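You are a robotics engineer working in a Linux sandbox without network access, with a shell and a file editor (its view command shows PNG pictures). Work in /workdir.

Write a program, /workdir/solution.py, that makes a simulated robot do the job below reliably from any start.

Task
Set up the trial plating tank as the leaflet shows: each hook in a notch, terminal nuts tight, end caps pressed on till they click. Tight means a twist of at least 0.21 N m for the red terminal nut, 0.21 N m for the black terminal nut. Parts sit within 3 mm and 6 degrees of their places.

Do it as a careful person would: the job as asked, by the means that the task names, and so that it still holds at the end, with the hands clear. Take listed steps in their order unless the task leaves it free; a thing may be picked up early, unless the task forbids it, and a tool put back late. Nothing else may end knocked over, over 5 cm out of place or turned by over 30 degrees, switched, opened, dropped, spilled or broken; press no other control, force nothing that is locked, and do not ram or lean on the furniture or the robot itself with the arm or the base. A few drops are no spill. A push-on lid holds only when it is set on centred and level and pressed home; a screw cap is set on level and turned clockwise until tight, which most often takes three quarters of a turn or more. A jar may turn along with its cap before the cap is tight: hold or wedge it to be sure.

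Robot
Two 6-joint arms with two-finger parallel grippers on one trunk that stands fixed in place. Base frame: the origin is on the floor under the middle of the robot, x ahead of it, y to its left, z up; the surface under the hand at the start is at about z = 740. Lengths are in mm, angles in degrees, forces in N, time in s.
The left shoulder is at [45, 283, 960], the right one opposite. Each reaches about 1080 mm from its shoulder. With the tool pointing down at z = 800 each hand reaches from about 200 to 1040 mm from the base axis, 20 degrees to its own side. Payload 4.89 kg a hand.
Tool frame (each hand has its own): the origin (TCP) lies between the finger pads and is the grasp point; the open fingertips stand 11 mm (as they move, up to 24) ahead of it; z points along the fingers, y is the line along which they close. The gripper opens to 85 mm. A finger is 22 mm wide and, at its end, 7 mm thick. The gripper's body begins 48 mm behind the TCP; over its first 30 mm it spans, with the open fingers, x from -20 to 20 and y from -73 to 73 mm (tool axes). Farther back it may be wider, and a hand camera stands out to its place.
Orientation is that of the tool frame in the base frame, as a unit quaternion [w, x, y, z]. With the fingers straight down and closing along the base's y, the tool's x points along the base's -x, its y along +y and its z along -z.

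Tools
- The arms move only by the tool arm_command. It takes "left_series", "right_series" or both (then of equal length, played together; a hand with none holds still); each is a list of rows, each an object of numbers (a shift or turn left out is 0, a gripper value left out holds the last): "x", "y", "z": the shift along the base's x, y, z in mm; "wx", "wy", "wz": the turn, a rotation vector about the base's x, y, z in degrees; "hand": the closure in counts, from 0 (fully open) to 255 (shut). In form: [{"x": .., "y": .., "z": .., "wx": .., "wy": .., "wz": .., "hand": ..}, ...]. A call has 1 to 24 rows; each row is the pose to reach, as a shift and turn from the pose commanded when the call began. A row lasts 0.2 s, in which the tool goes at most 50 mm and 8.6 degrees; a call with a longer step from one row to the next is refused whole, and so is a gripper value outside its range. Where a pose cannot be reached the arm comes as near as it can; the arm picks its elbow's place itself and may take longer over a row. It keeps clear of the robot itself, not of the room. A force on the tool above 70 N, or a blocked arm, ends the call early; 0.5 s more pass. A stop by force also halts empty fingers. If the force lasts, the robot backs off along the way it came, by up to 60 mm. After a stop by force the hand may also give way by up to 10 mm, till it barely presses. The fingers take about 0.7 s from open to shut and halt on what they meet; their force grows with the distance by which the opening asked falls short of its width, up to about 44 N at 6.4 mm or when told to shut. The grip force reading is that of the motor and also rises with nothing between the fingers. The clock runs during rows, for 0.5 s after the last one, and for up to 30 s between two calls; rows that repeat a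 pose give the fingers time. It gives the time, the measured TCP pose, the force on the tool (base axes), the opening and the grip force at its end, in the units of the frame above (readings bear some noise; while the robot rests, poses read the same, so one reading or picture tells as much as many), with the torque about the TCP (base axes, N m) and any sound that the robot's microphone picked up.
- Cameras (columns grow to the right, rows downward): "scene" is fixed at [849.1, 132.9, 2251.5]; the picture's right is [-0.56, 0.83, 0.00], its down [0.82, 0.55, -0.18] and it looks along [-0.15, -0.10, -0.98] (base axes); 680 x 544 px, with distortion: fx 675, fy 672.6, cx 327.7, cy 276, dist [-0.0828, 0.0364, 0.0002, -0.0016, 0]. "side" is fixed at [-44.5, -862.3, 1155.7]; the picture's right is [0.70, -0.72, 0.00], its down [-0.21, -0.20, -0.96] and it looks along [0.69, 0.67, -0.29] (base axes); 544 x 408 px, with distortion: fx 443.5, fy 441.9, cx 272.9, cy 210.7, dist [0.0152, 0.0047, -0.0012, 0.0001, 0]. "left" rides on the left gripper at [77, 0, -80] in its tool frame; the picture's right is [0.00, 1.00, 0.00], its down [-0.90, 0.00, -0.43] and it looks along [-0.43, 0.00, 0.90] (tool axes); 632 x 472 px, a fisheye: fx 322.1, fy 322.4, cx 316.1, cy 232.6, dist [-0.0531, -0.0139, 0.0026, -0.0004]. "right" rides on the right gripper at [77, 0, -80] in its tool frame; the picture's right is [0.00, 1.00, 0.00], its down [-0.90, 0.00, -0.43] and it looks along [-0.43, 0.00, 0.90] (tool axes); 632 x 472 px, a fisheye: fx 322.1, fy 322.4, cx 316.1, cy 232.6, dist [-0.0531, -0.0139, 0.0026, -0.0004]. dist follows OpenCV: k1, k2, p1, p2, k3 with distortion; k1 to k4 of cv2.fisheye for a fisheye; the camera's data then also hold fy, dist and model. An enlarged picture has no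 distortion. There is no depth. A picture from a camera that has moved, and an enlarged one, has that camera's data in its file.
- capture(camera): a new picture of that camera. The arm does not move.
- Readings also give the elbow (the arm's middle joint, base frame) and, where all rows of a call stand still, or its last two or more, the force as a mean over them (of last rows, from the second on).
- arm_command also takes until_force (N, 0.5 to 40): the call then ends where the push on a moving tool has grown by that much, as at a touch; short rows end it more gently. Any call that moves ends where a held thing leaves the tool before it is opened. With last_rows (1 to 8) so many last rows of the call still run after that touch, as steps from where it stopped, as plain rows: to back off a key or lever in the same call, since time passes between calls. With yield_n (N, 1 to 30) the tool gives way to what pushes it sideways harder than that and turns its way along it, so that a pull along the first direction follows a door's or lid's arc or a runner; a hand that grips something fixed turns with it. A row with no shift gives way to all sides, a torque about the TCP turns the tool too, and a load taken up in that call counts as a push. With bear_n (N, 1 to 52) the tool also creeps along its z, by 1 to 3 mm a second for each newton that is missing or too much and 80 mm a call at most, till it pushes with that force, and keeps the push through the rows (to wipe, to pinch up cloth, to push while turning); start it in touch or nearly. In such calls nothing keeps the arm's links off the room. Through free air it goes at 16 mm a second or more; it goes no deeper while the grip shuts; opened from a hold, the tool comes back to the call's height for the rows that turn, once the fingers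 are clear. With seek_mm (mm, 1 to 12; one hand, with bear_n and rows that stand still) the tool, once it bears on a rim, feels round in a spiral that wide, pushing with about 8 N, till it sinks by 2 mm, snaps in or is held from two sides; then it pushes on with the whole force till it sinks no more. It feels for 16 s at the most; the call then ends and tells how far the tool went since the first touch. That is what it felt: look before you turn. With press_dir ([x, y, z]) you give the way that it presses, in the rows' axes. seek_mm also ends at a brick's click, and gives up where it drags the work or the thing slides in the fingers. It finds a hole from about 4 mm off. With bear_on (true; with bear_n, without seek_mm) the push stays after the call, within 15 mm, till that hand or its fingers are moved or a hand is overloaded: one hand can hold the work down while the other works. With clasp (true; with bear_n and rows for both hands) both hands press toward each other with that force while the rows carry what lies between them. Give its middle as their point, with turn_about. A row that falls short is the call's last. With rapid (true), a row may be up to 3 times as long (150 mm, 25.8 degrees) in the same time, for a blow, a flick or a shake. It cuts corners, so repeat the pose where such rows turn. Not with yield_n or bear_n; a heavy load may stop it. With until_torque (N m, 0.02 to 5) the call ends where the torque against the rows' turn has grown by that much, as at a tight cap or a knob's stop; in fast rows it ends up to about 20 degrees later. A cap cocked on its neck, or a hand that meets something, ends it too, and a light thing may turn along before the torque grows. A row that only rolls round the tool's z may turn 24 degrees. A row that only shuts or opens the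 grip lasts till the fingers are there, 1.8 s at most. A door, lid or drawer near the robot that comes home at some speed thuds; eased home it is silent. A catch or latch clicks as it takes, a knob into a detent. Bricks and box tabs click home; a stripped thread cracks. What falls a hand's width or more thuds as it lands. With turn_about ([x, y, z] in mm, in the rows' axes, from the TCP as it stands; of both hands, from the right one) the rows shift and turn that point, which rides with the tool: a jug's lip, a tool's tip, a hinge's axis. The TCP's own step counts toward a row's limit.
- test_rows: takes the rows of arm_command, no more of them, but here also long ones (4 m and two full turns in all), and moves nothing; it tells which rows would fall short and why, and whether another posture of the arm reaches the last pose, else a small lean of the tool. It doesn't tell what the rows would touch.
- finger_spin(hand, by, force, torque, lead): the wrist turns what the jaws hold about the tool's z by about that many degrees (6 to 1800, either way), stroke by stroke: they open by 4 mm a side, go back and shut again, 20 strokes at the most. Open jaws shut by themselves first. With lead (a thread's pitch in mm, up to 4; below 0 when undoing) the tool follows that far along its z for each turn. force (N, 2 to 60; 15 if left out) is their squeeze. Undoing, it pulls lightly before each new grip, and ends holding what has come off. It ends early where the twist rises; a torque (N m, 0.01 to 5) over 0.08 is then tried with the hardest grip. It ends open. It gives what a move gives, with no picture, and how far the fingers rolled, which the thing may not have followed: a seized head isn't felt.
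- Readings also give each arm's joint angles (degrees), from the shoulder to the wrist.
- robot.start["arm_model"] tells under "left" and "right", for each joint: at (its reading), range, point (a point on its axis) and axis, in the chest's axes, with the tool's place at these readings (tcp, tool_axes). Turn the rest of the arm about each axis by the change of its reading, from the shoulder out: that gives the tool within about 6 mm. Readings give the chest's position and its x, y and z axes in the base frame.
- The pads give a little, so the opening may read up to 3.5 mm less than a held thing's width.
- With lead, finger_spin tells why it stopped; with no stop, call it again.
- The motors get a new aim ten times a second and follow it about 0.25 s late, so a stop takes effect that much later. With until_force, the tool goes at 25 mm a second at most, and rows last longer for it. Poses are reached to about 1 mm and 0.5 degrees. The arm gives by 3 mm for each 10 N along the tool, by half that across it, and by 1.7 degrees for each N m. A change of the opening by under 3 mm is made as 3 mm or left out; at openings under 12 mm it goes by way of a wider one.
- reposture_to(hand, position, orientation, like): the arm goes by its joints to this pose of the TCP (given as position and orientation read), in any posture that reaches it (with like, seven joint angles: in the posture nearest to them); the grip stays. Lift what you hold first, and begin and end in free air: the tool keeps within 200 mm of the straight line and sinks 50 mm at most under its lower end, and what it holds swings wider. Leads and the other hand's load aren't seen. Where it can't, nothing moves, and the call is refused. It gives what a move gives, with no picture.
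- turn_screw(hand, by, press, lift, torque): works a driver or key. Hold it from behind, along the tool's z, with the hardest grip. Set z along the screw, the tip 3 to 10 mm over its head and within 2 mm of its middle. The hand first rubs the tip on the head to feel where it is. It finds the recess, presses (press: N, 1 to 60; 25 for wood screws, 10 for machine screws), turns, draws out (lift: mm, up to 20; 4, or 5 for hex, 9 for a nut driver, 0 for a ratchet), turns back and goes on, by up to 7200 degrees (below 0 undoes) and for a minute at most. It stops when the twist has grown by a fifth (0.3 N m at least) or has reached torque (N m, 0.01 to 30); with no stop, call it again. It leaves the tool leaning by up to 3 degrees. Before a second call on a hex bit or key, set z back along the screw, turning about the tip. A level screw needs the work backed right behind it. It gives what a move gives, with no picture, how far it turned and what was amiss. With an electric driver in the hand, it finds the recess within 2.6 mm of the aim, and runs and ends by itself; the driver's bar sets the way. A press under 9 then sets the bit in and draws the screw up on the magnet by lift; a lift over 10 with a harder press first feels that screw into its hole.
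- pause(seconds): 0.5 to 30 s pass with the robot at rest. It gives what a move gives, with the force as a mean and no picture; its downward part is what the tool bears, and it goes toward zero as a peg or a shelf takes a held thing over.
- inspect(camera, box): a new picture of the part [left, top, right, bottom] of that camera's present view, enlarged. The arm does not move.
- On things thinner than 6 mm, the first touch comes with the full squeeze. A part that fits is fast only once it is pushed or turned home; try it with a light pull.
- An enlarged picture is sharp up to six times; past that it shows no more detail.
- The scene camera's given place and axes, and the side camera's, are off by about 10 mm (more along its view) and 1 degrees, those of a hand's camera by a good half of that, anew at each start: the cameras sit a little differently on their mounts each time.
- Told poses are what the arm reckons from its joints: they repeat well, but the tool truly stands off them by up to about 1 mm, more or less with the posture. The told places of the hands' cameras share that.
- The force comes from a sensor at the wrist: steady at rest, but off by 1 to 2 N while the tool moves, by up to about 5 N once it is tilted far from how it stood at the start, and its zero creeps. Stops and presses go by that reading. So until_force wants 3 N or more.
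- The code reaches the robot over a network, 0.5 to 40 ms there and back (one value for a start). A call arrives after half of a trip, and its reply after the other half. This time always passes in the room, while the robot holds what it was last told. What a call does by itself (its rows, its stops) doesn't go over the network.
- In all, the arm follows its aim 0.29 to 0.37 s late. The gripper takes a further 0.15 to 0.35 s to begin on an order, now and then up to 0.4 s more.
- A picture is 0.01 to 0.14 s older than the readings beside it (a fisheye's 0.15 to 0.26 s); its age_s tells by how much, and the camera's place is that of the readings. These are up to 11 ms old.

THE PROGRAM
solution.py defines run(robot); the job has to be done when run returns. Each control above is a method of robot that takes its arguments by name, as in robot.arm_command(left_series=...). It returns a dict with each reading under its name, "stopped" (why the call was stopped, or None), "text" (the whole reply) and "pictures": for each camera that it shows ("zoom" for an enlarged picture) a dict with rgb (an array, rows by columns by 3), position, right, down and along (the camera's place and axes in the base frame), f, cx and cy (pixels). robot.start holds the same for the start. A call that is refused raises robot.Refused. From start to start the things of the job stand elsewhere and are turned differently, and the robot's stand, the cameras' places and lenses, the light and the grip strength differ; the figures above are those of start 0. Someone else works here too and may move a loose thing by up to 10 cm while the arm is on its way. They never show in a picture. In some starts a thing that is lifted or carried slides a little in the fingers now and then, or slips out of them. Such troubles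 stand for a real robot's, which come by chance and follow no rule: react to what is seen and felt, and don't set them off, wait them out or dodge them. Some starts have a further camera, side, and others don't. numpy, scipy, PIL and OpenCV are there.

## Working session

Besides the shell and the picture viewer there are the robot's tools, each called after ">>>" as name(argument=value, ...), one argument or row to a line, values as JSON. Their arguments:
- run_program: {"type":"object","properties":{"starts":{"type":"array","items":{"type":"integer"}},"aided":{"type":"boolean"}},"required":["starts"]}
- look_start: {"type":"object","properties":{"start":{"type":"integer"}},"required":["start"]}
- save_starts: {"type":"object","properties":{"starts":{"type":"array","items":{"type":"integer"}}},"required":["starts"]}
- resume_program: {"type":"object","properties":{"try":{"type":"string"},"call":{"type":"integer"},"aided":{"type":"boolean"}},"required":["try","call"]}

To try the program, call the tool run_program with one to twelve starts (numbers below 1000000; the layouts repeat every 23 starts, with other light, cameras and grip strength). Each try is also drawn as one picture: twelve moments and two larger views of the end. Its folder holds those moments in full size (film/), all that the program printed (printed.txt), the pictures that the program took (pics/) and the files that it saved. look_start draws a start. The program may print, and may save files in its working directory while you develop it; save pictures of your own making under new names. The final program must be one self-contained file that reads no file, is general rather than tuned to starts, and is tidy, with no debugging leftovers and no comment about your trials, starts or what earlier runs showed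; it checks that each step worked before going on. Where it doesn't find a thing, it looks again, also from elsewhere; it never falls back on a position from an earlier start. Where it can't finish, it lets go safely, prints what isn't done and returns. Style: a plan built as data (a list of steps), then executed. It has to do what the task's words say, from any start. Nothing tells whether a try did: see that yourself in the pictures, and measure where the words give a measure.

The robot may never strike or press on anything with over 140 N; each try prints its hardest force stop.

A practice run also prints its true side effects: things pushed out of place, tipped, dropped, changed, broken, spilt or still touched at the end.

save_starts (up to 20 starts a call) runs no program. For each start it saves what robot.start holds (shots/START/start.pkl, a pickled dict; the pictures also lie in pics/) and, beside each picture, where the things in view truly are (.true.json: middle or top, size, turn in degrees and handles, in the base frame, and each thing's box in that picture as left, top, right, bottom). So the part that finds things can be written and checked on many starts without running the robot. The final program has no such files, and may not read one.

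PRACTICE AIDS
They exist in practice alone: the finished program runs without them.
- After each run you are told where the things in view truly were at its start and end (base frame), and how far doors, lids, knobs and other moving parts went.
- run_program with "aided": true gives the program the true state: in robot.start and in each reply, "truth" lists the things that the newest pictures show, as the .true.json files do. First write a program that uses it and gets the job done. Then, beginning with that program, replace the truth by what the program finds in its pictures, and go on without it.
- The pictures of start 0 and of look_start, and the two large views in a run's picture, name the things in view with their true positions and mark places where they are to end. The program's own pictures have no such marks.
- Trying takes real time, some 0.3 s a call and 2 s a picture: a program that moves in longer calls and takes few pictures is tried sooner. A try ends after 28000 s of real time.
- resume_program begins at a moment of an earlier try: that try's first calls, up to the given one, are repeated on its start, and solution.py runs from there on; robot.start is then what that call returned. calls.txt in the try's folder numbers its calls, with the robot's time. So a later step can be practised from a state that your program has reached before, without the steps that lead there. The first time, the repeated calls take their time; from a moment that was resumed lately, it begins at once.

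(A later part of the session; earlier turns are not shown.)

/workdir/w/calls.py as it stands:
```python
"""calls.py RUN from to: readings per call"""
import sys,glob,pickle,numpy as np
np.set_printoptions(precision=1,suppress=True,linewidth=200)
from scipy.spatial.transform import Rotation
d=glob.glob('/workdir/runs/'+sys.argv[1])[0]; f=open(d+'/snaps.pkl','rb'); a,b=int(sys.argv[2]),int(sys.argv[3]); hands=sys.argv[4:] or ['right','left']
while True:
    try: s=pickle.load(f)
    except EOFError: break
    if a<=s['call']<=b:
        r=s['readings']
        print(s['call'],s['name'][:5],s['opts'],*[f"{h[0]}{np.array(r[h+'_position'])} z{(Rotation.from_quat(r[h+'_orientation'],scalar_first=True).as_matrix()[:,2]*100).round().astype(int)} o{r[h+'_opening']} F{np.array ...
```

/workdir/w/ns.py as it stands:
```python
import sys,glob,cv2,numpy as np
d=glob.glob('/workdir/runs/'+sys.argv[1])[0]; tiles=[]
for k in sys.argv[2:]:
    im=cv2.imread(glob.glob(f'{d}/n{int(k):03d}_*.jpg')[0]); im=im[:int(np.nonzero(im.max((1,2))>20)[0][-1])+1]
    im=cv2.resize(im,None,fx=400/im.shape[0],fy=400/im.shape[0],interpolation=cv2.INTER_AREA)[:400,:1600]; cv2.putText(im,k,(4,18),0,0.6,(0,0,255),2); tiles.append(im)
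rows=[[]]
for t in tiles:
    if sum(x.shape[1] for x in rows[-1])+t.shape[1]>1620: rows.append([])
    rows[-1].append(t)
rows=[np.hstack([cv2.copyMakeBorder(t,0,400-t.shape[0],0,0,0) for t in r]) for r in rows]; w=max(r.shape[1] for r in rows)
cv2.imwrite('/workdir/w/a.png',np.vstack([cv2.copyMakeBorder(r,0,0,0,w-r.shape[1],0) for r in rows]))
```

>>> run_program(
  starts=[55,56,57,58,59,60,61,62,63,64,65,66],
)

```text
start 55: the program ran to its end; ended at 2742 s after 1248 calls; force stops 0; side effects: none; picture: runs/027_start55/film.png
truly, at the start (base frame, mm): trial tank middle [620.0, -13.0, 811.0], turned -88.0 degrees; anode bar middle [631.0, 183.0, 761.0], turned 0.0 degrees; nickel anode middle [456.0, -191.0, 745.0], turned 161.0 degrees; nickel anode middle [786.0, 5.0, 795.0], turned 102.0 degrees; cathode bar middle [696.0, 277.0, 761.0], turned 6.0 degrees; brass test panel middle [673.0, -478.0, 744.0], turned 91.0 degrees; brass test panel middle [432.0, -370.0, 744.0], turned -17.0 degrees; brass test panel middle [449.0, -91.0, 744.0], turned 124.0 degrees; anode bar middle [631.0, 225.0, 761.0], turned 0.0 degrees; nickel anode middle [819.0, -287.0, 745.0], turned 72.0 degrees; nickel anode middle [830.0, -406.0, 745.0], turned 52.0 degrees; immersion heater middle [698.0, 377.0, 820.0], turned -91.0 degrees; stem thermometer middle [781.0, 424.0, 754.0], turned 112.0 degrees; air pipe middle [640.0, 377.0, 817.0], turned -91.0 degrees; red terminal nut middle [375.0, -140.0, 751.0], turned 174.0 degrees; end cap middle [467.0, -4.0, 749.0], turned -135.0 degrees
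truly, at the end (base frame, mm): trial tank middle [619.0, -13.0, 811.0], turned -88.0 degrees; anode bar middle [645.0, -12.0, 870.0], turned 91.0 degrees; nickel anode middle [546.0, -56.0, 828.0], turned -88.0 degrees; nickel anode middle [544.0, 25.0, 828.0], turned -87.0 degrees; cathode bar middle [595.0, -13.0, 870.0], turned -88.0 degrees; brass test panel middle [596.0, -73.0, 828.0], turned -89.0 degrees; brass test panel middle [592.0, 48.0, 828.0], turned -89.0 degrees; brass test panel middle [594.0, -14.0, 828.0], turned -88.0 degrees; anode bar middle [545.0, -15.0, 870.0], turned 92.0 degrees; nickel anode middle [646.0, -51.0, 828.0], turned -89.0 degrees; nickel anode middle [644.0, 27.0, 828.0], turned -89.0 degrees; immersion heater middle [696.0, 60.0, 833.0], turned -90.0 degrees; stem thermometer middle [698.0, -10.0, 822.0], turned 51.0 degrees; air pipe middle [700.0, -81.0, 830.0], turned 170.0 degrees; red terminal nut middle [548.0, -140.0, 884.0], turned 80.0 degrees; end cap middle [641.0, 113.0, 882.0], turned -20.0 degrees
The tank is set up.
2194 166 1248 289

start 56: the program ran to its end; ended at 2797 s after 1290 calls; force stops 0; side effects: none; picture: runs/027_start56/film.png
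truly, at the start (base frame, mm): trial tank middle [628.0, -142.0, 811.0], turned 9.0 degrees; anode bar middle [764.0, 34.0, 761.0], turned 0.0 degrees; nickel anode middle [822.0, -599.0, 797.0], turned -180.0 degrees; nickel anode middle [854.0, -391.0, 750.0], turned -106.0 degrees; cathode bar middle [837.0, 124.0, 761.0], turned 6.0 degrees; brass test panel middle [790.0, -294.0, 744.0], turned -103.0 degrees; brass test panel middle [727.0, -415.0, 747.0], turned -64.0 degrees; brass test panel middle [919.0, -481.0, 744.0], turned 117.0 degrees; anode bar middle [764.0, 76.0, 761.0], turned 0.0 degrees; nickel anode middle [590.0, -481.0, 745.0], turned 64.0 degrees; nickel anode middle [754.0, -460.0, 750.0], turned 96.0 degrees; immersion heater middle [879.0, 221.0, 820.0], turned -90.0 degrees; stem thermometer middle [913.0, 301.0, 750.0], turned 160.0 degrees; air pipe middle [821.0, 221.0, 817.0], turned -90.0 degrees; red terminal nut middle [888.0, -118.0, 751.0], turned 2.0 degrees; end cap middle [858.0, -223.0, 749.0], turned 76.0 degrees
truly, at the end (base frame, mm): trial tank middle [628.0, -142.0, 811.0], turned 9.0 degrees; anode bar middle [624.0, -117.0, 870.0], turned 9.0 degrees; nickel anode middle [599.0, -222.0, 828.0], turned 8.0 degrees; nickel anode middle [585.0, -123.0, 828.0], turned 9.0 degrees; cathode bar middle [632.0, -166.0, 870.0], turned 9.0 degrees; brass test panel middle [692.0, -157.0, 828.0], turned 7.0 degrees; brass test panel middle [633.0, -167.0, 828.0], turned 9.0 degrees; brass test panel middle [573.0, -176.0, 828.0], turned 9.0 degrees; anode bar middle [640.0, -215.0, 870.0], turned 9.0 degrees; nickel anode middle [679.0, -209.0, 828.0], turned 9.0 degrees; nickel anode middle [665.0, -111.0, 828.0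], turned 9.0 degrees; immersion heater middle [546.0, -75.0, 833.0], turned -171.0 degrees; stem thermometer middle [615.0, -64.0, 822.0], turned -24.0 degrees; air pipe middle [685.0, -53.0, 830.0], turned 161.0 degrees; red terminal nut middle [747.0, -97.0, 884.0], turned -131.0 degrees; end cap middle [516.0, -236.0, 882.0], turned 57.0 degrees
The tank is set up.
2274 164 1290 294

start 57: the program ran to its end; ended at 2937 s after 1319 calls; force stops 0; side effects: none; picture: runs/027_start57/film.png
truly, at the start (base frame, mm): trial tank middle [687.0, -103.0, 811.0], turned -2.0 degrees; anode bar middle [679.0, 68.0, 761.0], turned 1.0 degrees; nickel anode middle [701.0, -263.0, 745.0], turned -68.0 degrees; nickel anode middle [525.0, -265.0, 745.0], turned -93.0 degrees; cathode bar middle [677.0, 152.0, 761.0], turned 1.0 degrees; brass test panel middle [752.0, -343.0, 750.0], turned -90.0 degrees; brass test panel middle [654.0, -470.0, 744.0], turned 179.0 degrees; brass test panel middle [875.0, -521.0, 744.0], turned 31.0 degrees; anode bar middle [678.0, 110.0, 761.0], turned 1.0 degrees; nickel anode middle [798.0, -546.0, 750.0], turned -149.0 degrees; nickel anode middle [865.0, -393.0, 745.0], turned 43.0 degrees; immersion heater middle [773.0, 277.0, 820.0], turned -88.0 degrees; stem thermometer middle [664.0, 347.0, 750.0], turned 86.0 degrees; air pipe middle [715.0, 276.0, 817.0], turned -88.0 degrees; red terminal nut middle [476.0, -104.0, 751.0], turned 8.0 degrees; end cap middle [776.0, -271.0, 749.0], turned -5.0 degrees
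truly, at the end (base frame, mm): trial tank middle [687.0, -103.0, 811.0], turned -2.0 degrees; anode bar middle [687.0, -78.0, 870.0], turned 178.0 degrees; nickel anode middle [724.0, -179.0, 828.0], turned -2.0 degrees; nickel anode middle [643.0, -175.0, 828.0], turned -2.0 degrees; cathode bar middle [687.0, -127.0, 870.0], turned -2.0 degrees; brass test panel middle [686.0, -128.0, 828.0], turned -2.0 degrees; brass test panel middle [747.0, -130.0, 828.0], turned -2.0 degrees; brass test panel middle [626.0, -125.0, 828.0], turned -1.0 degrees; anode bar middle [684.0, -177.0, 870.0], turned 178.0 degrees; nickel anode middle [728.0, -80.0, 828.0], turned -3.0 degrees; nickel anode middle [647.0, -77.0, 828.0], turned -2.0 degrees; immersion heater middle [620.0, -21.0, 833.0], turned 176.0 degrees; stem thermometer middle [690.0, -24.0, 822.0], turned 162.0 degrees; air pipe middle [760.0, -27.0, 830.0], turned 162.0 degrees; red terminal nut middle [813.0, -83.0, 884.0], turned -29.0 degrees; end cap middle [811.0, -133.0, 882.0], turned 102.0 degrees
The tank is set up.
2366 209 1319 298

start 58: the program ran to its end; ended at 2834 s after 1274 calls; force stops 0; side effects: none; picture: runs/027_start58/film.png
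truly, at the start (base frame, mm): trial tank middle [552.0, 12.0, 811.0], turned 169.0 degrees; anode bar middle [740.0, 181.0, 761.0], turned 1.0 degrees; nickel anode middle [794.0, -483.0, 745.0], turned 62.0 degrees; nickel anode middle [787.0, -368.0, 753.0], turned -175.0 degrees; cathode bar middle [715.0, 272.0, 761.0], turned 176.0 degrees; brass test panel middle [692.0, -190.0, 744.0], turned 175.0 degrees; brass test panel middle [832.0, -306.0, 759.0], turned -95.0 degrees; brass test panel middle [559.0, -443.0, 744.0], turned -38.0 degrees; anode bar middle [739.0, 223.0, 761.0], turned 1.0 degrees; nickel anode middle [848.0, -212.0, 750.0], turned -42.0 degrees; nickel anode middle [877.0, -439.0, 745.0], turned 27.0 degrees; immersion heater middle [856.0, 369.0, 820.0], turned -84.0 degrees; stem thermometer middle [899.0, 393.0, 808.0], turned -90.0 degrees; air pipe middle [799.0, 363.0, 817.0], turned -84.0 degrees; red terminal nut middle [855.0, -41.0, 751.0], turned 132.0 degrees; end cap middle [649.0, -265.0, 749.0], turned 145.0 degrees
truly, at the end (base frame, mm): trial tank middle [552.0, 12.0, 811.0], turned 169.0 degrees; anode bar middle [567.0, 85.0, 870.0], turned -11.0 degrees; nickel anode middle [527.0, 93.0, 828.0], turned 169.0 degrees; nickel anode middle [508.0, -5.0, 828.0], turned 169.0 degrees; cathode bar middle [557.0, 37.0, 870.0], turned 169.0 degrees; brass test panel middle [557.0, 37.0, 828.0], turned 170.0 degrees; brass test panel middle [497.0, 49.0, 828.0], turned 169.0 degrees; brass test panel middle [617.0, 26.0, 828.0], turned 170.0 degrees; anode bar middle [548.0, -13.0, 870.0], turned -11.0 degrees; nickel anode middle [587.0, -21.0, 828.0], turned 169.0 degrees; nickel anode middle [606.0, 78.0, 828.0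], turned 169.0 degrees; immersion heater middle [606.0, -79.0, 833.0], turned 170.0 degrees; stem thermometer middle [537.0, -65.0, 822.0], turned -123.0 degrees; air pipe middle [469.0, -52.0, 830.0], turned 124.0 degrees; red terminal nut middle [425.0, 11.0, 884.0], turned -142.0 degrees; end cap middle [689.0, 62.0, 882.0], turned -90.0 degrees
The tank is set up.
2362 208 1274 283

start 59: the program ran to its end; ended at 6408 s after 3775 calls; force stops 0; side effects: ac vee tipped; ac ball tipped; ac vee was pushed out of place; ac ball was pushed out of place; ac leaflet was pushed out of place; picture: runs/027_start59/film.png
truly, at the start (base frame, mm): trial tank middle [740.0, -165.0, 811.0], turned -93.0 degrees; anode bar middle [774.0, 38.0, 761.0], turned -8.0 degrees; nickel anode middle [875.0, -544.0, 748.0], turned 127.0 degrees; nickel anode middle [570.0, -425.0, 745.0], turned -153.0 degrees; cathode bar middle [785.0, 121.0, 761.0], turned -8.0 degrees; brass test panel middle [664.0, -520.0, 744.0], turned 167.0 degrees; brass test panel middle [507.0, -347.0, 761.0], turned 99.0 degrees; brass test panel middle [862.0, -363.0, 744.0], turned -140.0 degrees; anode bar middle [779.0, 79.0, 761.0], turned -8.0 degrees; nickel anode middle [966.0, -572.0, 745.0], turned 60.0 degrees; nickel anode middle [659.0, -393.0, 745.0], turned -124.0 degrees; immersion heater middle [855.0, 224.0, 820.0], turned -94.0 degrees; stem thermometer middle [709.0, 268.0, 755.0], turned 29.0 degrees; air pipe middle [798.0, 228.0, 817.0], turned -94.0 degrees; red terminal nut middle [589.0, -209.0, 751.0], turned 49.0 degrees; end cap middle [540.0, -343.0, 749.0], turned 111.0 degrees
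truly, at the end (base frame, mm): trial tank middle [739.0, -165.0, 811.0], turned -93.0 degrees; anode bar middle [765.0, -167.0, 870.0], turned -93.0 degrees; nickel anode middle [875.0, -546.0, 745.0], turned 129.0 degrees; nickel anode middle [570.0, -425.0, 745.0], turned -153.0 degrees; cathode bar middle [716.0, -164.0, 870.0], turned -93.0 degrees; brass test panel middle [719.0, -104.0, 828.0], turned -92.0 degrees; brass test panel middle [499.0, -345.0, 754.0], turned -176.0 degrees; brass test panel middle [930.0, -416.0, 744.0], turned -130.0 degrees; anode bar middle [665.0, -162.0, 870.0], turned 87.0 degrees; nickel anode middle [966.0, -572.0, 745.0], turned 60.0 degrees; nickel anode middle [659.0, -393.0, 745.0], turned -124.0 degrees; immersion heater middle [822.0, -99.0, 833.0], turned -94.0 degrees; stem thermometer middle [818.0, -170.0, 822.0], turned 177.0 degrees; air pipe middle [814.0, -240.0, 830.0], turned 33.0 degrees; red terminal nut middle [758.0, -291.0, 884.0], turned -57.0 degrees; end cap middle [672.0, -36.0, 882.0], turned 172.0 degrees
Stopped early: no further panel was found.
Not done: panel at 0 mm, panel at 60 mm, front anode at -40 mm, front anode at 40 mm, back anode at -40 mm, back anode at 40 mm.
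4201 506 3775 1095

start 60: the program ran to its end; ended at 2564 s after 1120 calls; force stops 0; side effects: none; picture: runs/027_start60/film.png
truly, at the start (base frame, mm): trial tank middle [699.0, -19.0, 811.0], turned -84.0 degrees; anode bar middle [707.0, 179.0, 761.0], turned 1.0 degrees; nickel anode middle [680.0, -271.0, 748.0], turned -37.0 degrees; nickel anode middle [529.0, -174.0, 745.0], turned 103.0 degrees; cathode bar middle [648.0, 428.0, 747.0], turned 178.0 degrees; brass test panel middle [898.0, -275.0, 744.0], turned 81.0 degrees; brass test panel middle [808.0, -455.0, 744.0], turned -21.0 degrees; brass test panel middle [600.0, -450.0, 744.0], turned -114.0 degrees; anode bar middle [706.0, 221.0, 761.0], turned 1.0 degrees; nickel anode middle [524.0, -383.0, 745.0], turned -32.0 degrees; nickel anode middle [893.0, -369.0, 745.0], turned 80.0 degrees; immersion heater middle [745.0, 335.0, 820.0], turned -93.0 degrees; stem thermometer middle [906.0, 434.0, 796.0], turned 56.0 degrees; air pipe middle [687.0, 338.0, 817.0], turned -93.0 degrees; red terminal nut middle [501.0, -109.0, 751.0], turned -50.0 degrees; end cap middle [547.0, -112.0, 749.0], turned 75.0 degrees
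truly, at the end (base frame, mm): trial tank middle [699.0, -19.0, 811.0], turned -84.0 degrees; anode bar middle [725.0, -16.0, 870.0], turned 97.0 degrees; nickel anode middle [720.0, 24.0, 828.0], turned -83.0 degrees; nickel anode middle [622.0, 13.0, 828.0], turned -83.0 degrees; cathode bar middle [675.0, -21.0, 870.0], turned 96.0 degrees; brass test panel middle [682.0, -80.0, 828.0], turned -84.0 degrees; brass test panel middle [676.0, -22.0, 828.0], turned -83.0 degrees; brass test panel middle [668.0, 40.0, 828.0], turned -84.0 degrees; anode bar middle [626.0, -27.0, 870.0], turned -84.0 degrees; nickel anode middle [630.0, -67.0, 828.0], turned -83.0 degrees; nickel anode middle [729.0, -57.0, 828.0], turned -83.0 degrees; immersion heater middle [770.0, 60.0, 833.0], turned -85.0 degrees; stem thermometer middle [778.0, -10.0, 822.0], turned 106.0 degrees; air pipe middle [785.0, -80.0, 830.0], turned -35.0 degrees; red terminal nut middle [639.0, -151.0, 884.0], turned -157.0 degrees; end cap middle [711.0, 109.0, 882.0], turned 141.0 degrees
The tank is set up.
2124 174 1120 237

start 61: the program ran to its end; ended at 2713 s after 1191 calls; force stops 0; side effects: pt probe stand tipped; picture: runs/027_start61/film.png
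truly, at the start (base frame, mm): trial tank middle [691.0, 46.0, 811.0], turned 180.0 degrees; anode bar middle [503.0, 159.0, 747.0], turned 91.0 degrees; nickel anode middle [666.0, -373.0, 750.0], turned 154.0 degrees; nickel anode middle [873.0, -355.0, 745.0], turned 58.0 degrees; cathode bar middle [684.0, 458.0, 747.0], turned -180.0 degrees; brass test panel middle [799.0, -278.0, 747.0], turned 109.0 degrees; brass test panel middle [817.0, -137.0, 744.0], turned 176.0 degrees; brass test panel middle [751.0, -211.0, 750.0], turned -98.0 degrees; anode bar middle [691.0, 255.0, 761.0], turned -3.0 degrees; nickel anode middle [496.0, -259.0, 745.0], turned 21.0 degrees; nickel anode middle [842.0, -211.0, 793.0], turned 134.0 degrees; immersion heater middle [767.0, 381.0, 820.0], turned -94.0 degrees; stem thermometer middle [664.0, 306.0, 750.0], turned -135.0 degrees; air pipe middle [709.0, 385.0, 817.0], turned -94.0 degrees; red terminal nut middle [563.0, -116.0, 751.0], turned -39.0 degrees; end cap middle [625.0, -176.0, 749.0], turned 91.0 degrees
truly, at the end (base frame, mm): trial tank middle [691.0, 46.0, 811.0], turned 180.0 degrees; anode bar middle [691.0, 21.0, 870.0], turned 180.0 degrees; nickel anode middle [651.0, 21.0, 828.0], turned -179.0 degrees; nickel anode middle [731.0, 21.0, 828.0], turned -179.0 degrees; cathode bar middle [691.0, 70.0, 870.0], turned 0.0 degrees; brass test panel middle [630.0, 71.0, 828.0], turned -180.0 degrees; brass test panel middle [751.0, 70.0, 828.0], turned -178.0 degrees; brass test panel middle [691.0, 70.0, 828.0], turned 179.0 degrees; anode bar middle [692.0, 120.0, 870.0], turned 0.0 degrees; nickel anode middle [652.0, 121.0, 828.0], turned 179.0 degrees; nickel anode middle [732.0, 120.0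, 828.0], turned -180.0 degrees; immersion heater middle [761.0, -33.0, 833.0], turned -178.0 degrees; stem thermometer middle [691.0, -33.0, 822.0], turned 161.0 degrees; air pipe middle [621.0, -33.0, 830.0], turned -145.0 degrees; red terminal nut middle [566.0, 21.0, 884.0], turned -90.0 degrees; end cap middle [816.0, 20.0, 882.0], turned 62.0 degrees
The tank is set up.
2204 162 1191 268

start 62: the program ran to its end; ended at 3007 s after 1957 calls; force stops 0; side effects: none; picture: runs/027_start62/film.png
truly, at the start (base frame, mm): trial tank middle [692.0, -27.0, 811.0], turned -88.0 degrees; anode bar middle [504.0, 16.0, 747.0], turned 78.0 degrees; nickel anode middle [826.0, -219.0, 745.0], turned 157.0 degrees; nickel anode middle [682.0, -457.0, 745.0], turned -145.0 degrees; cathode bar middle [589.0, 313.0, 747.0], turned 1.0 degrees; brass test panel middle [852.0, -287.0, 744.0], turned 116.0 degrees; brass test panel middle [720.0, -334.0, 806.0], turned -62.0 degrees; brass test panel middle [440.0, -347.0, 744.0], turned -72.0 degrees; anode bar middle [513.0, 195.0, 756.0], turned -180.0 degrees; nickel anode middle [639.0, -318.0, 745.0], turned 2.0 degrees; nickel anode middle [875.0, -424.0, 745.0], turned 88.0 degrees; immersion heater middle [763.0, 404.0, 820.0], turned -76.0 degrees; stem thermometer middle [584.0, 475.0, 796.0], turned -76.0 degrees; air pipe middle [707.0, 389.0, 817.0], turned -76.0 degrees; red terminal nut middle [422.0, -116.0, 751.0], turned -100.0 degrees; end cap middle [459.0, -206.0, 749.0], turned -82.0 degrees
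truly, at the end (base frame, mm): trial tank middle [692.0, -27.0, 811.0], turned -88.0 degrees; anode bar middle [504.0, 16.0, 747.0], turned 78.0 degrees; nickel anode middle [349.0, 24.0, 745.0], turned 172.0 degrees; nickel anode middle [668.0, -531.0, 745.0], turned -178.0 degrees; cathode bar middle [589.0, 313.0, 747.0], turned 1.0 degrees; brass test panel middle [851.0, -288.0, 744.0], turned 118.0 degrees; brass test panel middle [720.0, -335.0, 806.0], turned -62.0 degrees; brass test panel middle [440.0, -347.0, 744.0], turned -72.0 degrees; anode bar middle [513.0, 195.0, 756.0], turned -180.0 degrees; nickel anode middle [639.0, -318.0, 745.0], turned 2.0 degrees; nickel anode middle [875.0, -424.0, 745.0], turned 88.0 degrees; immersion heater middle [768.0, 396.0, 820.0], turned -58.0 degrees; stem thermometer middle [584.0, 475.0, 796.0], turned -76.0 degrees; air pipe middle [712.0, 384.0, 817.0], turned -85.0 degrees; red terminal nut middle [422.0, -116.0, 751.0], turned -100.0 degrees; end cap middle [459.0, -206.0, 749.0], turned -82.0 degrees
Stopped early: no further heater was found.
Not done: heater in its hole, thermometer in its hole, air pipe in its hole, front anode bar, cathode bar, back anode bar, front red nut, black nut, back red nut, front end cap, middle end cap, back end cap, panel at -60 mm, panel at 0 mm, panel at 60 mm, front anode at -40 mm, front anode at 40 mm, back anode at -40 mm, back anode at 40 mm.
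2338 375 1957 623

start 63: the program ran to its end; ended at 2704 s after 1196 calls; force stops 0; side effects: none; picture: runs/027_start63/film.png
truly, at the start (base frame, mm): trial tank middle [625.0, 30.0, 811.0], turned -90.0 degrees; anode bar middle [601.0, 222.0, 761.0], turned -1.0 degrees; nickel anode middle [420.0, -239.0, 745.0], turned -90.0 degrees; nickel anode middle [494.0, -59.0, 795.0], turned 114.0 degrees; cathode bar middle [603.0, 305.0, 761.0], turned -2.0 degrees; brass test panel middle [791.0, -181.0, 796.0], turned 98.0 degrees; brass test panel middle [752.0, 39.0, 794.0], turned -89.0 degrees; brass test panel middle [575.0, -221.0, 750.0], turned 97.0 degrees; anode bar middle [602.0, 264.0, 761.0], turned -1.0 degrees; nickel anode middle [770.0, -102.0, 745.0], turned 25.0 degrees; nickel anode middle [633.0, -348.0, 753.0], turned -40.0 degrees; immersion heater middle [679.0, 430.0, 820.0], turned -101.0 degrees; stem thermometer middle [692.0, 357.0, 750.0], turned 44.0 degrees; air pipe middle [622.0, 441.0, 817.0], turned -101.0 degrees; red terminal nut middle [382.0, -96.0, 751.0], turned -177.0 degrees; end cap middle [410.0, 76.0, 749.0], turned -35.0 degrees
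truly, at the end (base frame, mm): trial tank middle [624.0, 30.0, 811.0], turned -90.0 degrees; anode bar middle [649.0, 30.0, 870.0], turned 90.0 degrees; nickel anode middle [550.0, 70.0, 828.0], turned -91.0 degrees; nickel anode middle [550.0, -11.0, 828.0], turned -91.0 degrees; cathode bar middle [600.0, 30.0, 870.0], turned -90.0 degrees; brass test panel middle [600.0, 91.0, 828.0], turned -91.0 degrees; brass test panel middle [599.0, -31.0, 828.0], turned -90.0 degrees; brass test panel middle [600.0, 29.0, 828.0], turned -90.0 degrees; anode bar middle [550.0, 30.0, 870.0], turned -90.0 degrees; nickel anode middle [649.0, 70.0, 828.0], turned -89.0 degrees; nickel anode middle [649.0, -11.0, 828.0], turned -89.0 degrees; immersion heater middle [703.0, 100.0, 833.0], turned -89.0 degrees; stem thermometer middle [703.0, 30.0, 822.0], turned -15.0 degrees; air pipe middle [703.0, -40.0, 830.0], turned -21.0 degrees; red terminal nut middle [549.0, -95.0, 884.0], turned 73.0 degrees; end cap middle [599.0, -95.0, 882.0], turned 51.0 degrees
The tank is set up.
2267 199 1196 261

start 64: the program ran to its end; ended at 2894 s after 1357 calls; force stops 0; side effects: none; picture: runs/027_start64/film.png
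truly, at the start (base frame, mm): trial tank middle [670.0, -86.0, 811.0], turned -89.0 degrees; anode bar middle [663.0, 118.0, 761.0], turned 9.0 degrees; nickel anode middle [630.0, -436.0, 748.0], turned -106.0 degrees; nickel anode middle [764.0, -549.0, 745.0], turned 84.0 degrees; cathode bar middle [651.0, 202.0, 761.0], turned 9.0 degrees; brass test panel middle [449.0, -198.0, 744.0], turned -177.0 degrees; brass test panel middle [624.0, -353.0, 747.0], turned -138.0 degrees; brass test panel middle [732.0, -375.0, 750.0], turned -97.0 degrees; anode bar middle [657.0, 160.0, 761.0], turned 9.0 degrees; nickel anode middle [771.0, -281.0, 745.0], turned -144.0 degrees; nickel anode middle [551.0, -413.0, 759.0], turned -180.0 degrees; immersion heater middle [705.0, 305.0, 820.0], turned -89.0 degrees; stem thermometer middle [678.0, 406.0, 750.0], turned 123.0 degrees; air pipe middle [647.0, 304.0, 817.0], turned -89.0 degrees; red terminal nut middle [522.0, -119.0, 751.0], turned -56.0 degrees; end cap middle [503.0, -250.0, 749.0], turned 91.0 degrees
truly, at the end (base frame, mm): trial tank middle [670.0, -86.0, 811.0], turned -89.0 degrees; anode bar middle [696.0, -86.0, 870.0], turned 91.0 degrees; nickel anode middle [696.0, -45.0, 828.0], turned -89.0 degrees; nickel anode middle [596.0, -47.0, 828.0], turned -89.0 degrees; cathode bar middle [646.0, -87.0, 870.0], turned -89.0 degrees; brass test panel middle [644.0, -27.0, 828.0], turned -89.0 degrees; brass test panel middle [647.0, -147.0, 828.0], turned -89.0 degrees; brass test panel middle [645.0, -87.0, 828.0], turned -88.0 degrees; anode bar middle [596.0, -87.0, 870.0], turned -89.0 degrees; nickel anode middle [697.0, -127.0, 828.0], turned -89.0 degrees; nickel anode middle [597.0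, -128.0, 828.0], turned -88.0 degrees; immersion heater middle [748.0, -14.0, 833.0], turned -88.0 degrees; stem thermometer middle [749.0, -84.0, 822.0], turned 80.0 degrees; air pipe middle [750.0, -155.0, 830.0], turned 26.0 degrees; red terminal nut middle [698.0, -210.0, 884.0], turned 114.0 degrees; end cap middle [593.0, 38.0, 882.0], turned -12.0 degrees
The tank is set up.
2402 182 1357 317

start 65: the program ran to its end; ended at 3287 s after 1543 calls; force stops 0; side effects: none; picture: runs/027_start65/film.png
truly, at the start (base frame, mm): trial tank middle [639.0, -92.0, 811.0], turned 170.0 degrees; anode bar middle [787.0, 70.0, 761.0], turned 0.0 degrees; nickel anode middle [851.0, -171.0, 745.0], turned -154.0 degrees; nickel anode middle [880.0, -615.0, 745.0], turned 30.0 degrees; cathode bar middle [775.0, 171.0, 761.0], turned -1.0 degrees; brass test panel middle [511.0, -342.0, 744.0], turned -63.0 degrees; brass test panel middle [666.0, -530.0, 744.0], turned 2.0 degrees; brass test panel middle [559.0, -449.0, 744.0], turned 130.0 degrees; anode bar middle [774.0, 129.0, 761.0], turned -1.0 degrees; nickel anode middle [692.0, -232.0, 745.0], turned 79.0 degrees; nickel anode middle [821.0, -586.0, 763.0], turned -85.0 degrees; immersion heater middle [804.0, 256.0, 820.0], turned -114.0 degrees; stem thermometer middle [573.0, 248.0, 750.0], turned -12.0 degrees; air pipe middle [751.0, 279.0, 817.0], turned -114.0 degrees; red terminal nut middle [679.0, -376.0, 751.0], turned -163.0 degrees; end cap middle [694.0, -327.0, 749.0], turned 140.0 degrees
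truly, at the end (base frame, mm): trial tank middle [639.0, -92.0, 811.0], turned 169.0 degrees; anode bar middle [635.0, -117.0, 870.0], turned -11.0 degrees; nickel anode middle [614.0, -10.0, 828.0], turned 169.0 degrees; nickel anode middle [675.0, -124.0, 828.0], turned 170.0 degrees; cathode bar middle [645.0, -68.0, 870.0], turned -11.0 degrees; brass test panel middle [645.0, -67.0, 828.0], turned 170.0 degrees; brass test panel middle [585.0, -55.0, 828.0], turned 169.0 degrees; brass test panel middle [704.0, -79.0, 828.0], turned 170.0 degrees; anode bar middle [654.0, -18.0, 870.0], turned 169.0 degrees; nickel anode middle [693.0, -26.0, 828.0], turned 169.0 degrees; nickel anode middle [595.0, -109.0, 828.0], turned 169.0 degrees; immersion heater middle [693.0, -182.0, 833.0], turned 166.0 degrees; stem thermometer middle [624.0, -169.0, 822.0], turned -52.0 degrees; air pipe middle [555.0, -156.0, 830.0], turned -149.0 degrees; red terminal nut middle [512.0, -93.0, 884.0], turned 164.0 degrees; end cap middle [521.0, -44.0, 882.0], turned -171.0 degrees
The tank is set up.
2551 215 1543 347

start 66: the program ran to its end; ended at 3185 s after 1504 calls; force stops 0; side effects: none; picture: runs/027_start66/film.png
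truly, at the start (base frame, mm): trial tank middle [632.0, 19.0, 811.0], turned -89.0 degrees; anode bar middle [458.0, 209.0, 747.0], turned 93.0 degrees; nickel anode middle [803.0, -343.0, 745.0], turned 20.0 degrees; nickel anode middle [751.0, -395.0, 794.0], turned -124.0 degrees; cathode bar middle [648.0, 303.0, 761.0], turned -2.0 degrees; brass test panel middle [580.0, -184.0, 750.0], turned -113.0 degrees; brass test panel middle [470.0, -267.0, 744.0], turned 15.0 degrees; brass test panel middle [689.0, -351.0, 752.0], turned 96.0 degrees; anode bar middle [647.0, 261.0, 761.0], turned -2.0 degrees; nickel anode middle [779.0, -87.0, 745.0], turned -156.0 degrees; nickel anode middle [589.0, -277.0, 750.0], turned 108.0 degrees; immersion heater middle [680.0, 393.0, 820.0], turned -92.0 degrees; stem thermometer middle [686.0, 504.0, 757.0], turned -122.0 degrees; air pipe middle [622.0, 395.0, 817.0], turned -92.0 degrees; red terminal nut middle [464.0, 28.0, 751.0], turned 16.0 degrees; end cap middle [564.0, -183.0, 749.0], turned 93.0 degrees
truly, at the end (base frame, mm): trial tank middle [632.0, 19.0, 811.0], turned -89.0 degrees; anode bar middle [658.0, 20.0, 870.0], turned -89.0 degrees; nickel anode middle [558.0, -21.0, 828.0], turned -89.0 degrees; nickel anode middle [556.0, 57.0, 828.0], turned -89.0 degrees; cathode bar middle [608.0, 19.0, 870.0], turned -89.0 degrees; brass test panel middle [607.0, 18.0, 828.0], turned -89.0 degrees; brass test panel middle [605.0, 78.0, 828.0], turned -88.0 degrees; brass test panel middle [608.0, -40.0, 828.0], turned -89.0 degrees; anode bar middle [558.0, 18.0, 870.0], turned -89.0 degrees; nickel anode middle [658.0, -20.0, 828.0], turned -89.0 degrees; nickel anode middle [657.0, 59.0, 828.0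], turned -88.0 degrees; immersion heater middle [709.0, 91.0, 833.0], turned -90.0 degrees; stem thermometer middle [711.0, 21.0, 822.0], turned -79.0 degrees; air pipe middle [713.0, -49.0, 830.0], turned -34.0 degrees; red terminal nut middle [561.0, -107.0, 884.0], turned -90.0 degrees; end cap middle [655.0, 145.0, 882.0], turned -147.0 degrees
The tank is set up.
2597 248 1504 340
```

```bash
cd /workdir; python3 w/tr.py '027_start61' | cut -c1-1500; echo; python3 w/tr.py '027_start62' | cut -c1-3500
```

```text
027_start61 (cf)(cf)(cf)(cf)(cf)(cf)(cf)(cf)(cf) #-2 SLIDErack(reloc)(cf) k<shut 21.20><g2 0.25 0.58 [-1.5,-0.0,-0.6,2.1,-5.6,-15.7] n2>r(cf) #-1 SLIDErack(reloc) #0 ks0, #1 khs0, #2 ks0, #3 ks-0, #4 k<unshi F 0.13 n21><g2 0.25 0.62 [-4.5,0.3,-23.9,0.0,19.1,-0.2] n22>h<c462 arm_command stopped in row 3 (left hand): the held thing left the tool; the commanded pose is now the measured one><HEARD thud><c462 the left arm did not get there (stopped in row 3 (left hand): the held thing left the tool; the commanded pose><LOAD left 0.00 13.20 <cathode bar [526,25,973] z[0.35,-0.57,0.75] s0.00>>(SEARCH)(comb)[[<cathode bar [455,127,757] z[0.33,-0.32,-0.89] s0.66>]] khs1, #5 ks-0, #6 kr(cf) ks8,T #7 ks8,T #8 ks8,T #9 ks4,* #10 ks4,* #11 ks3,* #12 khs1, #13 ks3, #14 k<sight F 0.10 n70>(cf(comb)[[<panel [801,-289,747] z[0.81,0.57,0.14] s0.72>]] no)(reloc) kr(cf) khs-0, #15 ks4, #16 ks5, #17 khs0, #18 k<sight F 0.62 n96>(cf) khs0, #-1 review<ss True 0.39 [-0.4,0.4,-0.5,-0.2,-0.0,15.0] n104>(reloc) #-1 END@2712

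027_start62 (cf)(cf(comb) no)(cf)(cf)(cf)(cf(comb)(cf no) no)(cf)(comb)missing {'heater': 1,'air pipe': 1} #-2 SLIDErack(reloc)(cf) k<shut 38.00><g2 0.29 0.67 [10.4,-0.6,0.3,0.7,8.1,1.8] n2>r(cf) #-1 SLIDErack(reloc) #0(AGAIN)(SEARCH)(comb)[[<air pipe [716,395,817] z[-0.0,0.0,1.0] s0.55>]](cf)(comb)(AGAIN)(SEARCH)(comb)(AGAIN)(SEARCH)(comb)(AGAIN) #-1 END@3006
```

View /workdir/runs/027_start61/film.png

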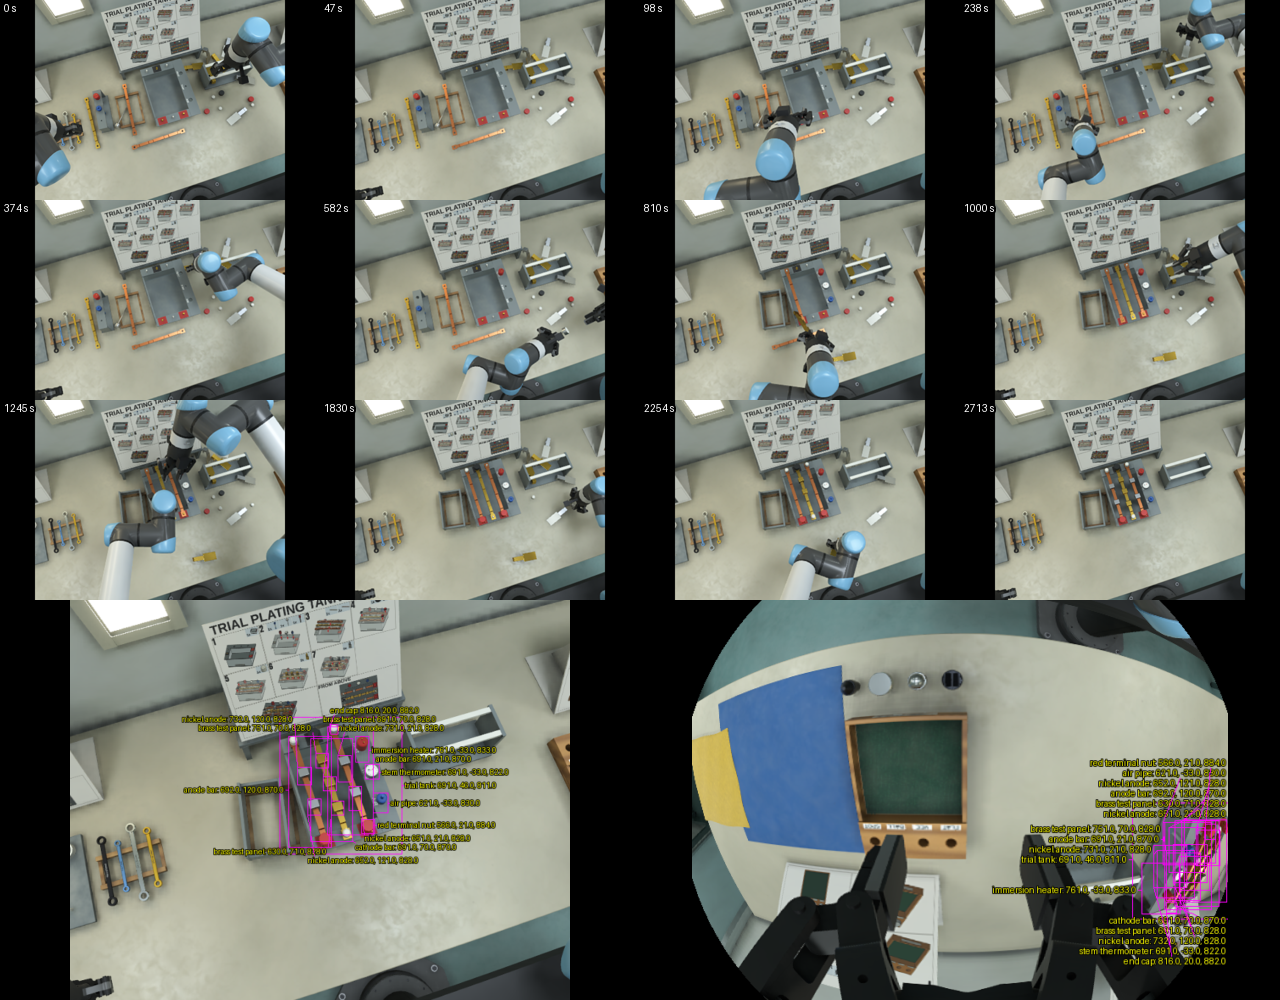

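```bash
cd /workdir; awk '$1>=560 && $1<=830' runs/027_start61/trace.txt | cut -c1-210 | head -70
```

```text
 566 c348  unshifted True 0.63 6.10 n8
 566 c348 > hand_over pass thermometer r c3.9 w32 tip[0, 0, 5] rel0 tilt52 at[406, -183, 936] thermometer in its hole
 584 c356  gauge 2 0.71 0.71 [0.0, 0.5, 0.2, -0.2, -0.1, -0.0] n9
 599 c364 > seat seat thermometer r c0.0 w32 tip[-1, 0, 5] rel0 tilt0 at[691, -32, 863] thermometer in its hole
 621 c371  align 0.72 [-0.2, -0.3] [[-0.4, 0.3]]
 621 c371  gauge 2 0.71 0.72 [0.1, -0.1, -0.0, 0.1, 0.1, 0.1] n10
 634 c374  lower 0.35 [-1.3, -0.3, 3.8]
 640 c379  align 0.60 [0.3, -0.0] [[0.2, 0.5]]
 640 c379  shows_seated True 0.64 [0.2, 0.2, -0.3, 0.0, 0.1, 15.0] n11
 640 c379 STEP 2 air pipe in its hole
 640 c379 > pick pick air pipe l c1.4 w24 tip[0, 0, 5] rel0 tilt0 at[709, 384, 850] air pipe in its hole
 657 c385  sight True 0.68 [-0.2, -0.3, -0.0] n12
 673 c394  unshifted True 0.68 23.90 n13
 673 c394 > seat seat air pipe l c0.0 w24 tip[0, 0, 6] rel0 tilt0 at[621, -32, 863] air pipe in its hole
 686 c400  align 0.68 [0.0, -0.0] [[0.3, -0.2]]
 686 c400  gauge 2 0.61 0.61 [-0.2, -0.3, 0.3, 0.1, 0.1, -0.0] n14
 702 c406  lower 0.44 [0.1, -0.9, 0.6]
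 707 c411  align 0.73 [0.0, -0.2] [[0.3, -0.3]]
 707 c411  shows_seated True 0.64 [0.2, 0.1, 0.5, -0.0, 0.3, 30.0] n15
 707 c411 STEP 3 front anode bar
 707 c411 > pick pick anode bar l c0.8 w13 tip[0, 0, -3] rel0 tilt1 at[691, 256, 754] front anode bar
 718 c416  sight True 0.74 [0.2, -0.2, 0.2] n16
 731 c424  unshifted True 0.65 14.10 n17
 731 c424 > seat seat anode bar l c0.0 w13 tip[0, 0, -4] rel0 tilt0 at[691, 121, 863] front anode bar
 739 c429  align 0.61 [-0.1, -0.3] [[-0.4, -0.1]]
 739 c429  gauge 2 0.67 0.67 [-0.3, 0.0, -0.6, -0.4, -0.1, -0.1] n18
 747 c433  lower -0.19 [-0.6, 0.0, -2.7]
 753 c438  align 0.64 [-0.2, -0.1] [[-0.5, -0.1]]
 753 c438  shows_seated True 0.67 [-0.5, -0.0, 0.0, -0.1, -1.0, -180.0] n19
 753 c438 STEP 4 cathode bar
 753 c438 > pick pick cathode bar l c7.7 w13 tip[-64, 0, 6] rel45 tilt45 at[684, 458, 741] cathode bar
 765 c443  sight True 0.73 [-0.4, -0.0, -0.4] n20
 779 c452  unshifted False 0.13 14.10 n21
 791 c457  gauge 2 0.25 0.62 [-4.5, 0.3, -23.9, 0.0, 19.1, -0.2] n22
 791 c457 > hand_over pass cathode bar r c3.0 w13 tip[5, 0, -2] rel30 tilt17 at[401, -145, 905] cathode bar
 810 c462  STOPPED arm_command stopped in row 3 (left hand): the held thing left the tool; the commanded pose is now the measured one
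 810 c462  HEARD thud
 810 c462 ! hand_over the left arm did not get there (stopped in row 3 (left hand): the held thing left the tool; the commanded pose is now the measured one)
 811 c463 LOAD left 0.00 13.20 <cathode bar [526, 25, 973] z[0.35, -0.57, 0.75] s0.00>
 817 c465 > search cathode bar [525.55, 25.45, 972.94]
 817 c465  > comb [525.55, 25.45, 753.81] 140
```

```bash
cd /workdir; python3 w/ns.py 027_start61 12 13 20 21 22; ls runs/027_start61/film; python3 w/calls.py 027_start61 440 462 left | cut -c1-200
```

```text
00_0s.png
01_47s.png
02_98s.png
03_238s.png
04_374s.png
05_582s.png
06_810s.png
07_1000s.png
08_1245s.png
09_1830s.png
10_2254s.png
11_2713s.png
440 arm_c {} l[691.1 119.7 954.2] z[   0    1 -100] o26.9 F[-1.   0.  -0.7] q[ 15  31   0  79 109  91  14]  
441 arm_c {} l[552.7 456.7 813.9] z[ 71   1 -71] o26.9 F[-3.   3.9 -2.8] q[-31  34   0 149 224  69 -23]  
442 pause {'seconds': 0.5} l[552.9 456.6 814.1] z[ 71   1 -71] o26.9 F[-2.6  4.1 -2.9] q[-30  34   0 149 224  70 -23]  
444 arm_c {} l[553.3 457.7 813. ] z[ 71   1 -71] o26.9 F[-3.   4.  -2.9] q[-31  34   0 149 224  69 -23]  
445 arm_c {} l[553.2 457.7 812.9] z[ 71   1 -70] o26.9 F[-2.7  4.2 -2.5] q[-31  35   0 149 225  69 -23]  
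446 arm_c {} l[553.1 456.5 813. ] z[ 71   1 -71] o26.9 F[-2.5  4.5 -3.5] q[-30  34   0 149 224  70 -23]  
447 arm_c {'until_force': 8} l[602.3 458.  764.7] z[ 71   1 -71] o26.9 F[-3.7  4.6 -1.8] q[-27  45   0 139 226  72 -19]  
448 arm_c {'until_force': 4} l[602.3 458.  764.7] z[ 71   1 -71] o26.9 F[-2.8  4.4 -0.1] q[-27  45   0 139 226  72 -19]  
449 arm_c {} l[601.8 457.4 764.9] z[ 71   1 -70] o14.1 F[-4.4  1.7  2.9] q[-27  45   0 139 226  72 -19]  
450 arm_c {'until_force': 12} l[602.8 458.2 832.7] z[ 71   1 -71] o14.1 F[-2.9  4.2 -6.9] q[-27  31   0 141 214  72 -19]  
451 pause {'seconds': 0.5} l[602.8 458.2 832.7] z[ 71   1 -71] o14.1 F[-3.   4.5 -7.1] q[-27  31   0 141 214  72 -19]  
453 arm_c {} l[602.7 458.1 832.9] z[ 71   1 -70] o14.1 F[-3.4  4.6 -6. ] q[-27  31   0 141 214  72 -19]  
454 arm_c {} l[602.7 458.4 832.9] z[ 71   1 -70] o14.1 F[-2.6  4.2 -6.2] q[-27  31   0 141 214  72 -19]  
455 pause {'seconds': 0.5} l[602.7 458.1 833. ] z[ 71   1 -70] o14.1 F[-3.2  4.5 -6.2] q[-27  31   0 141 214  72 -19]  
458 arm_c {} l[602.7 458.2 832.9] z[ 71   1 -70] o14.1 F[-3.1  4.5 -6.5] q[-27  31   0 141 214  72 -19]  
459 arm_c {} l[602.7 458.2 833. ] z[ 71   1 -70] o14.1 F[-3.4  4.6 -6.1] q[-27  31   0 141 214  72 -19]  
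460 arm_c {} l[602.7 458.2 833. ] z[ 71   1 -70] o14.1 F[-3.   4.2 -5.9] q[-27  31   0 141 214  72 -19]  
461 arm_c {} l[ 471.5  108.  1039.1] z[ 49 -13 -86] o20.4 F[-3.4  8.2 -2.2] q[ 24  -7   0 125 149  95 -14]  
462 arm_c {} l[ 479.1   62.7 1039.9] z[ 37 -21 -91] o0.0 F[-1.2  3.4 -1.8] q[ 26  -2   0 117 140  88 -24] stopped in row 3 (left hand): the held thing left the tool;  thud
```

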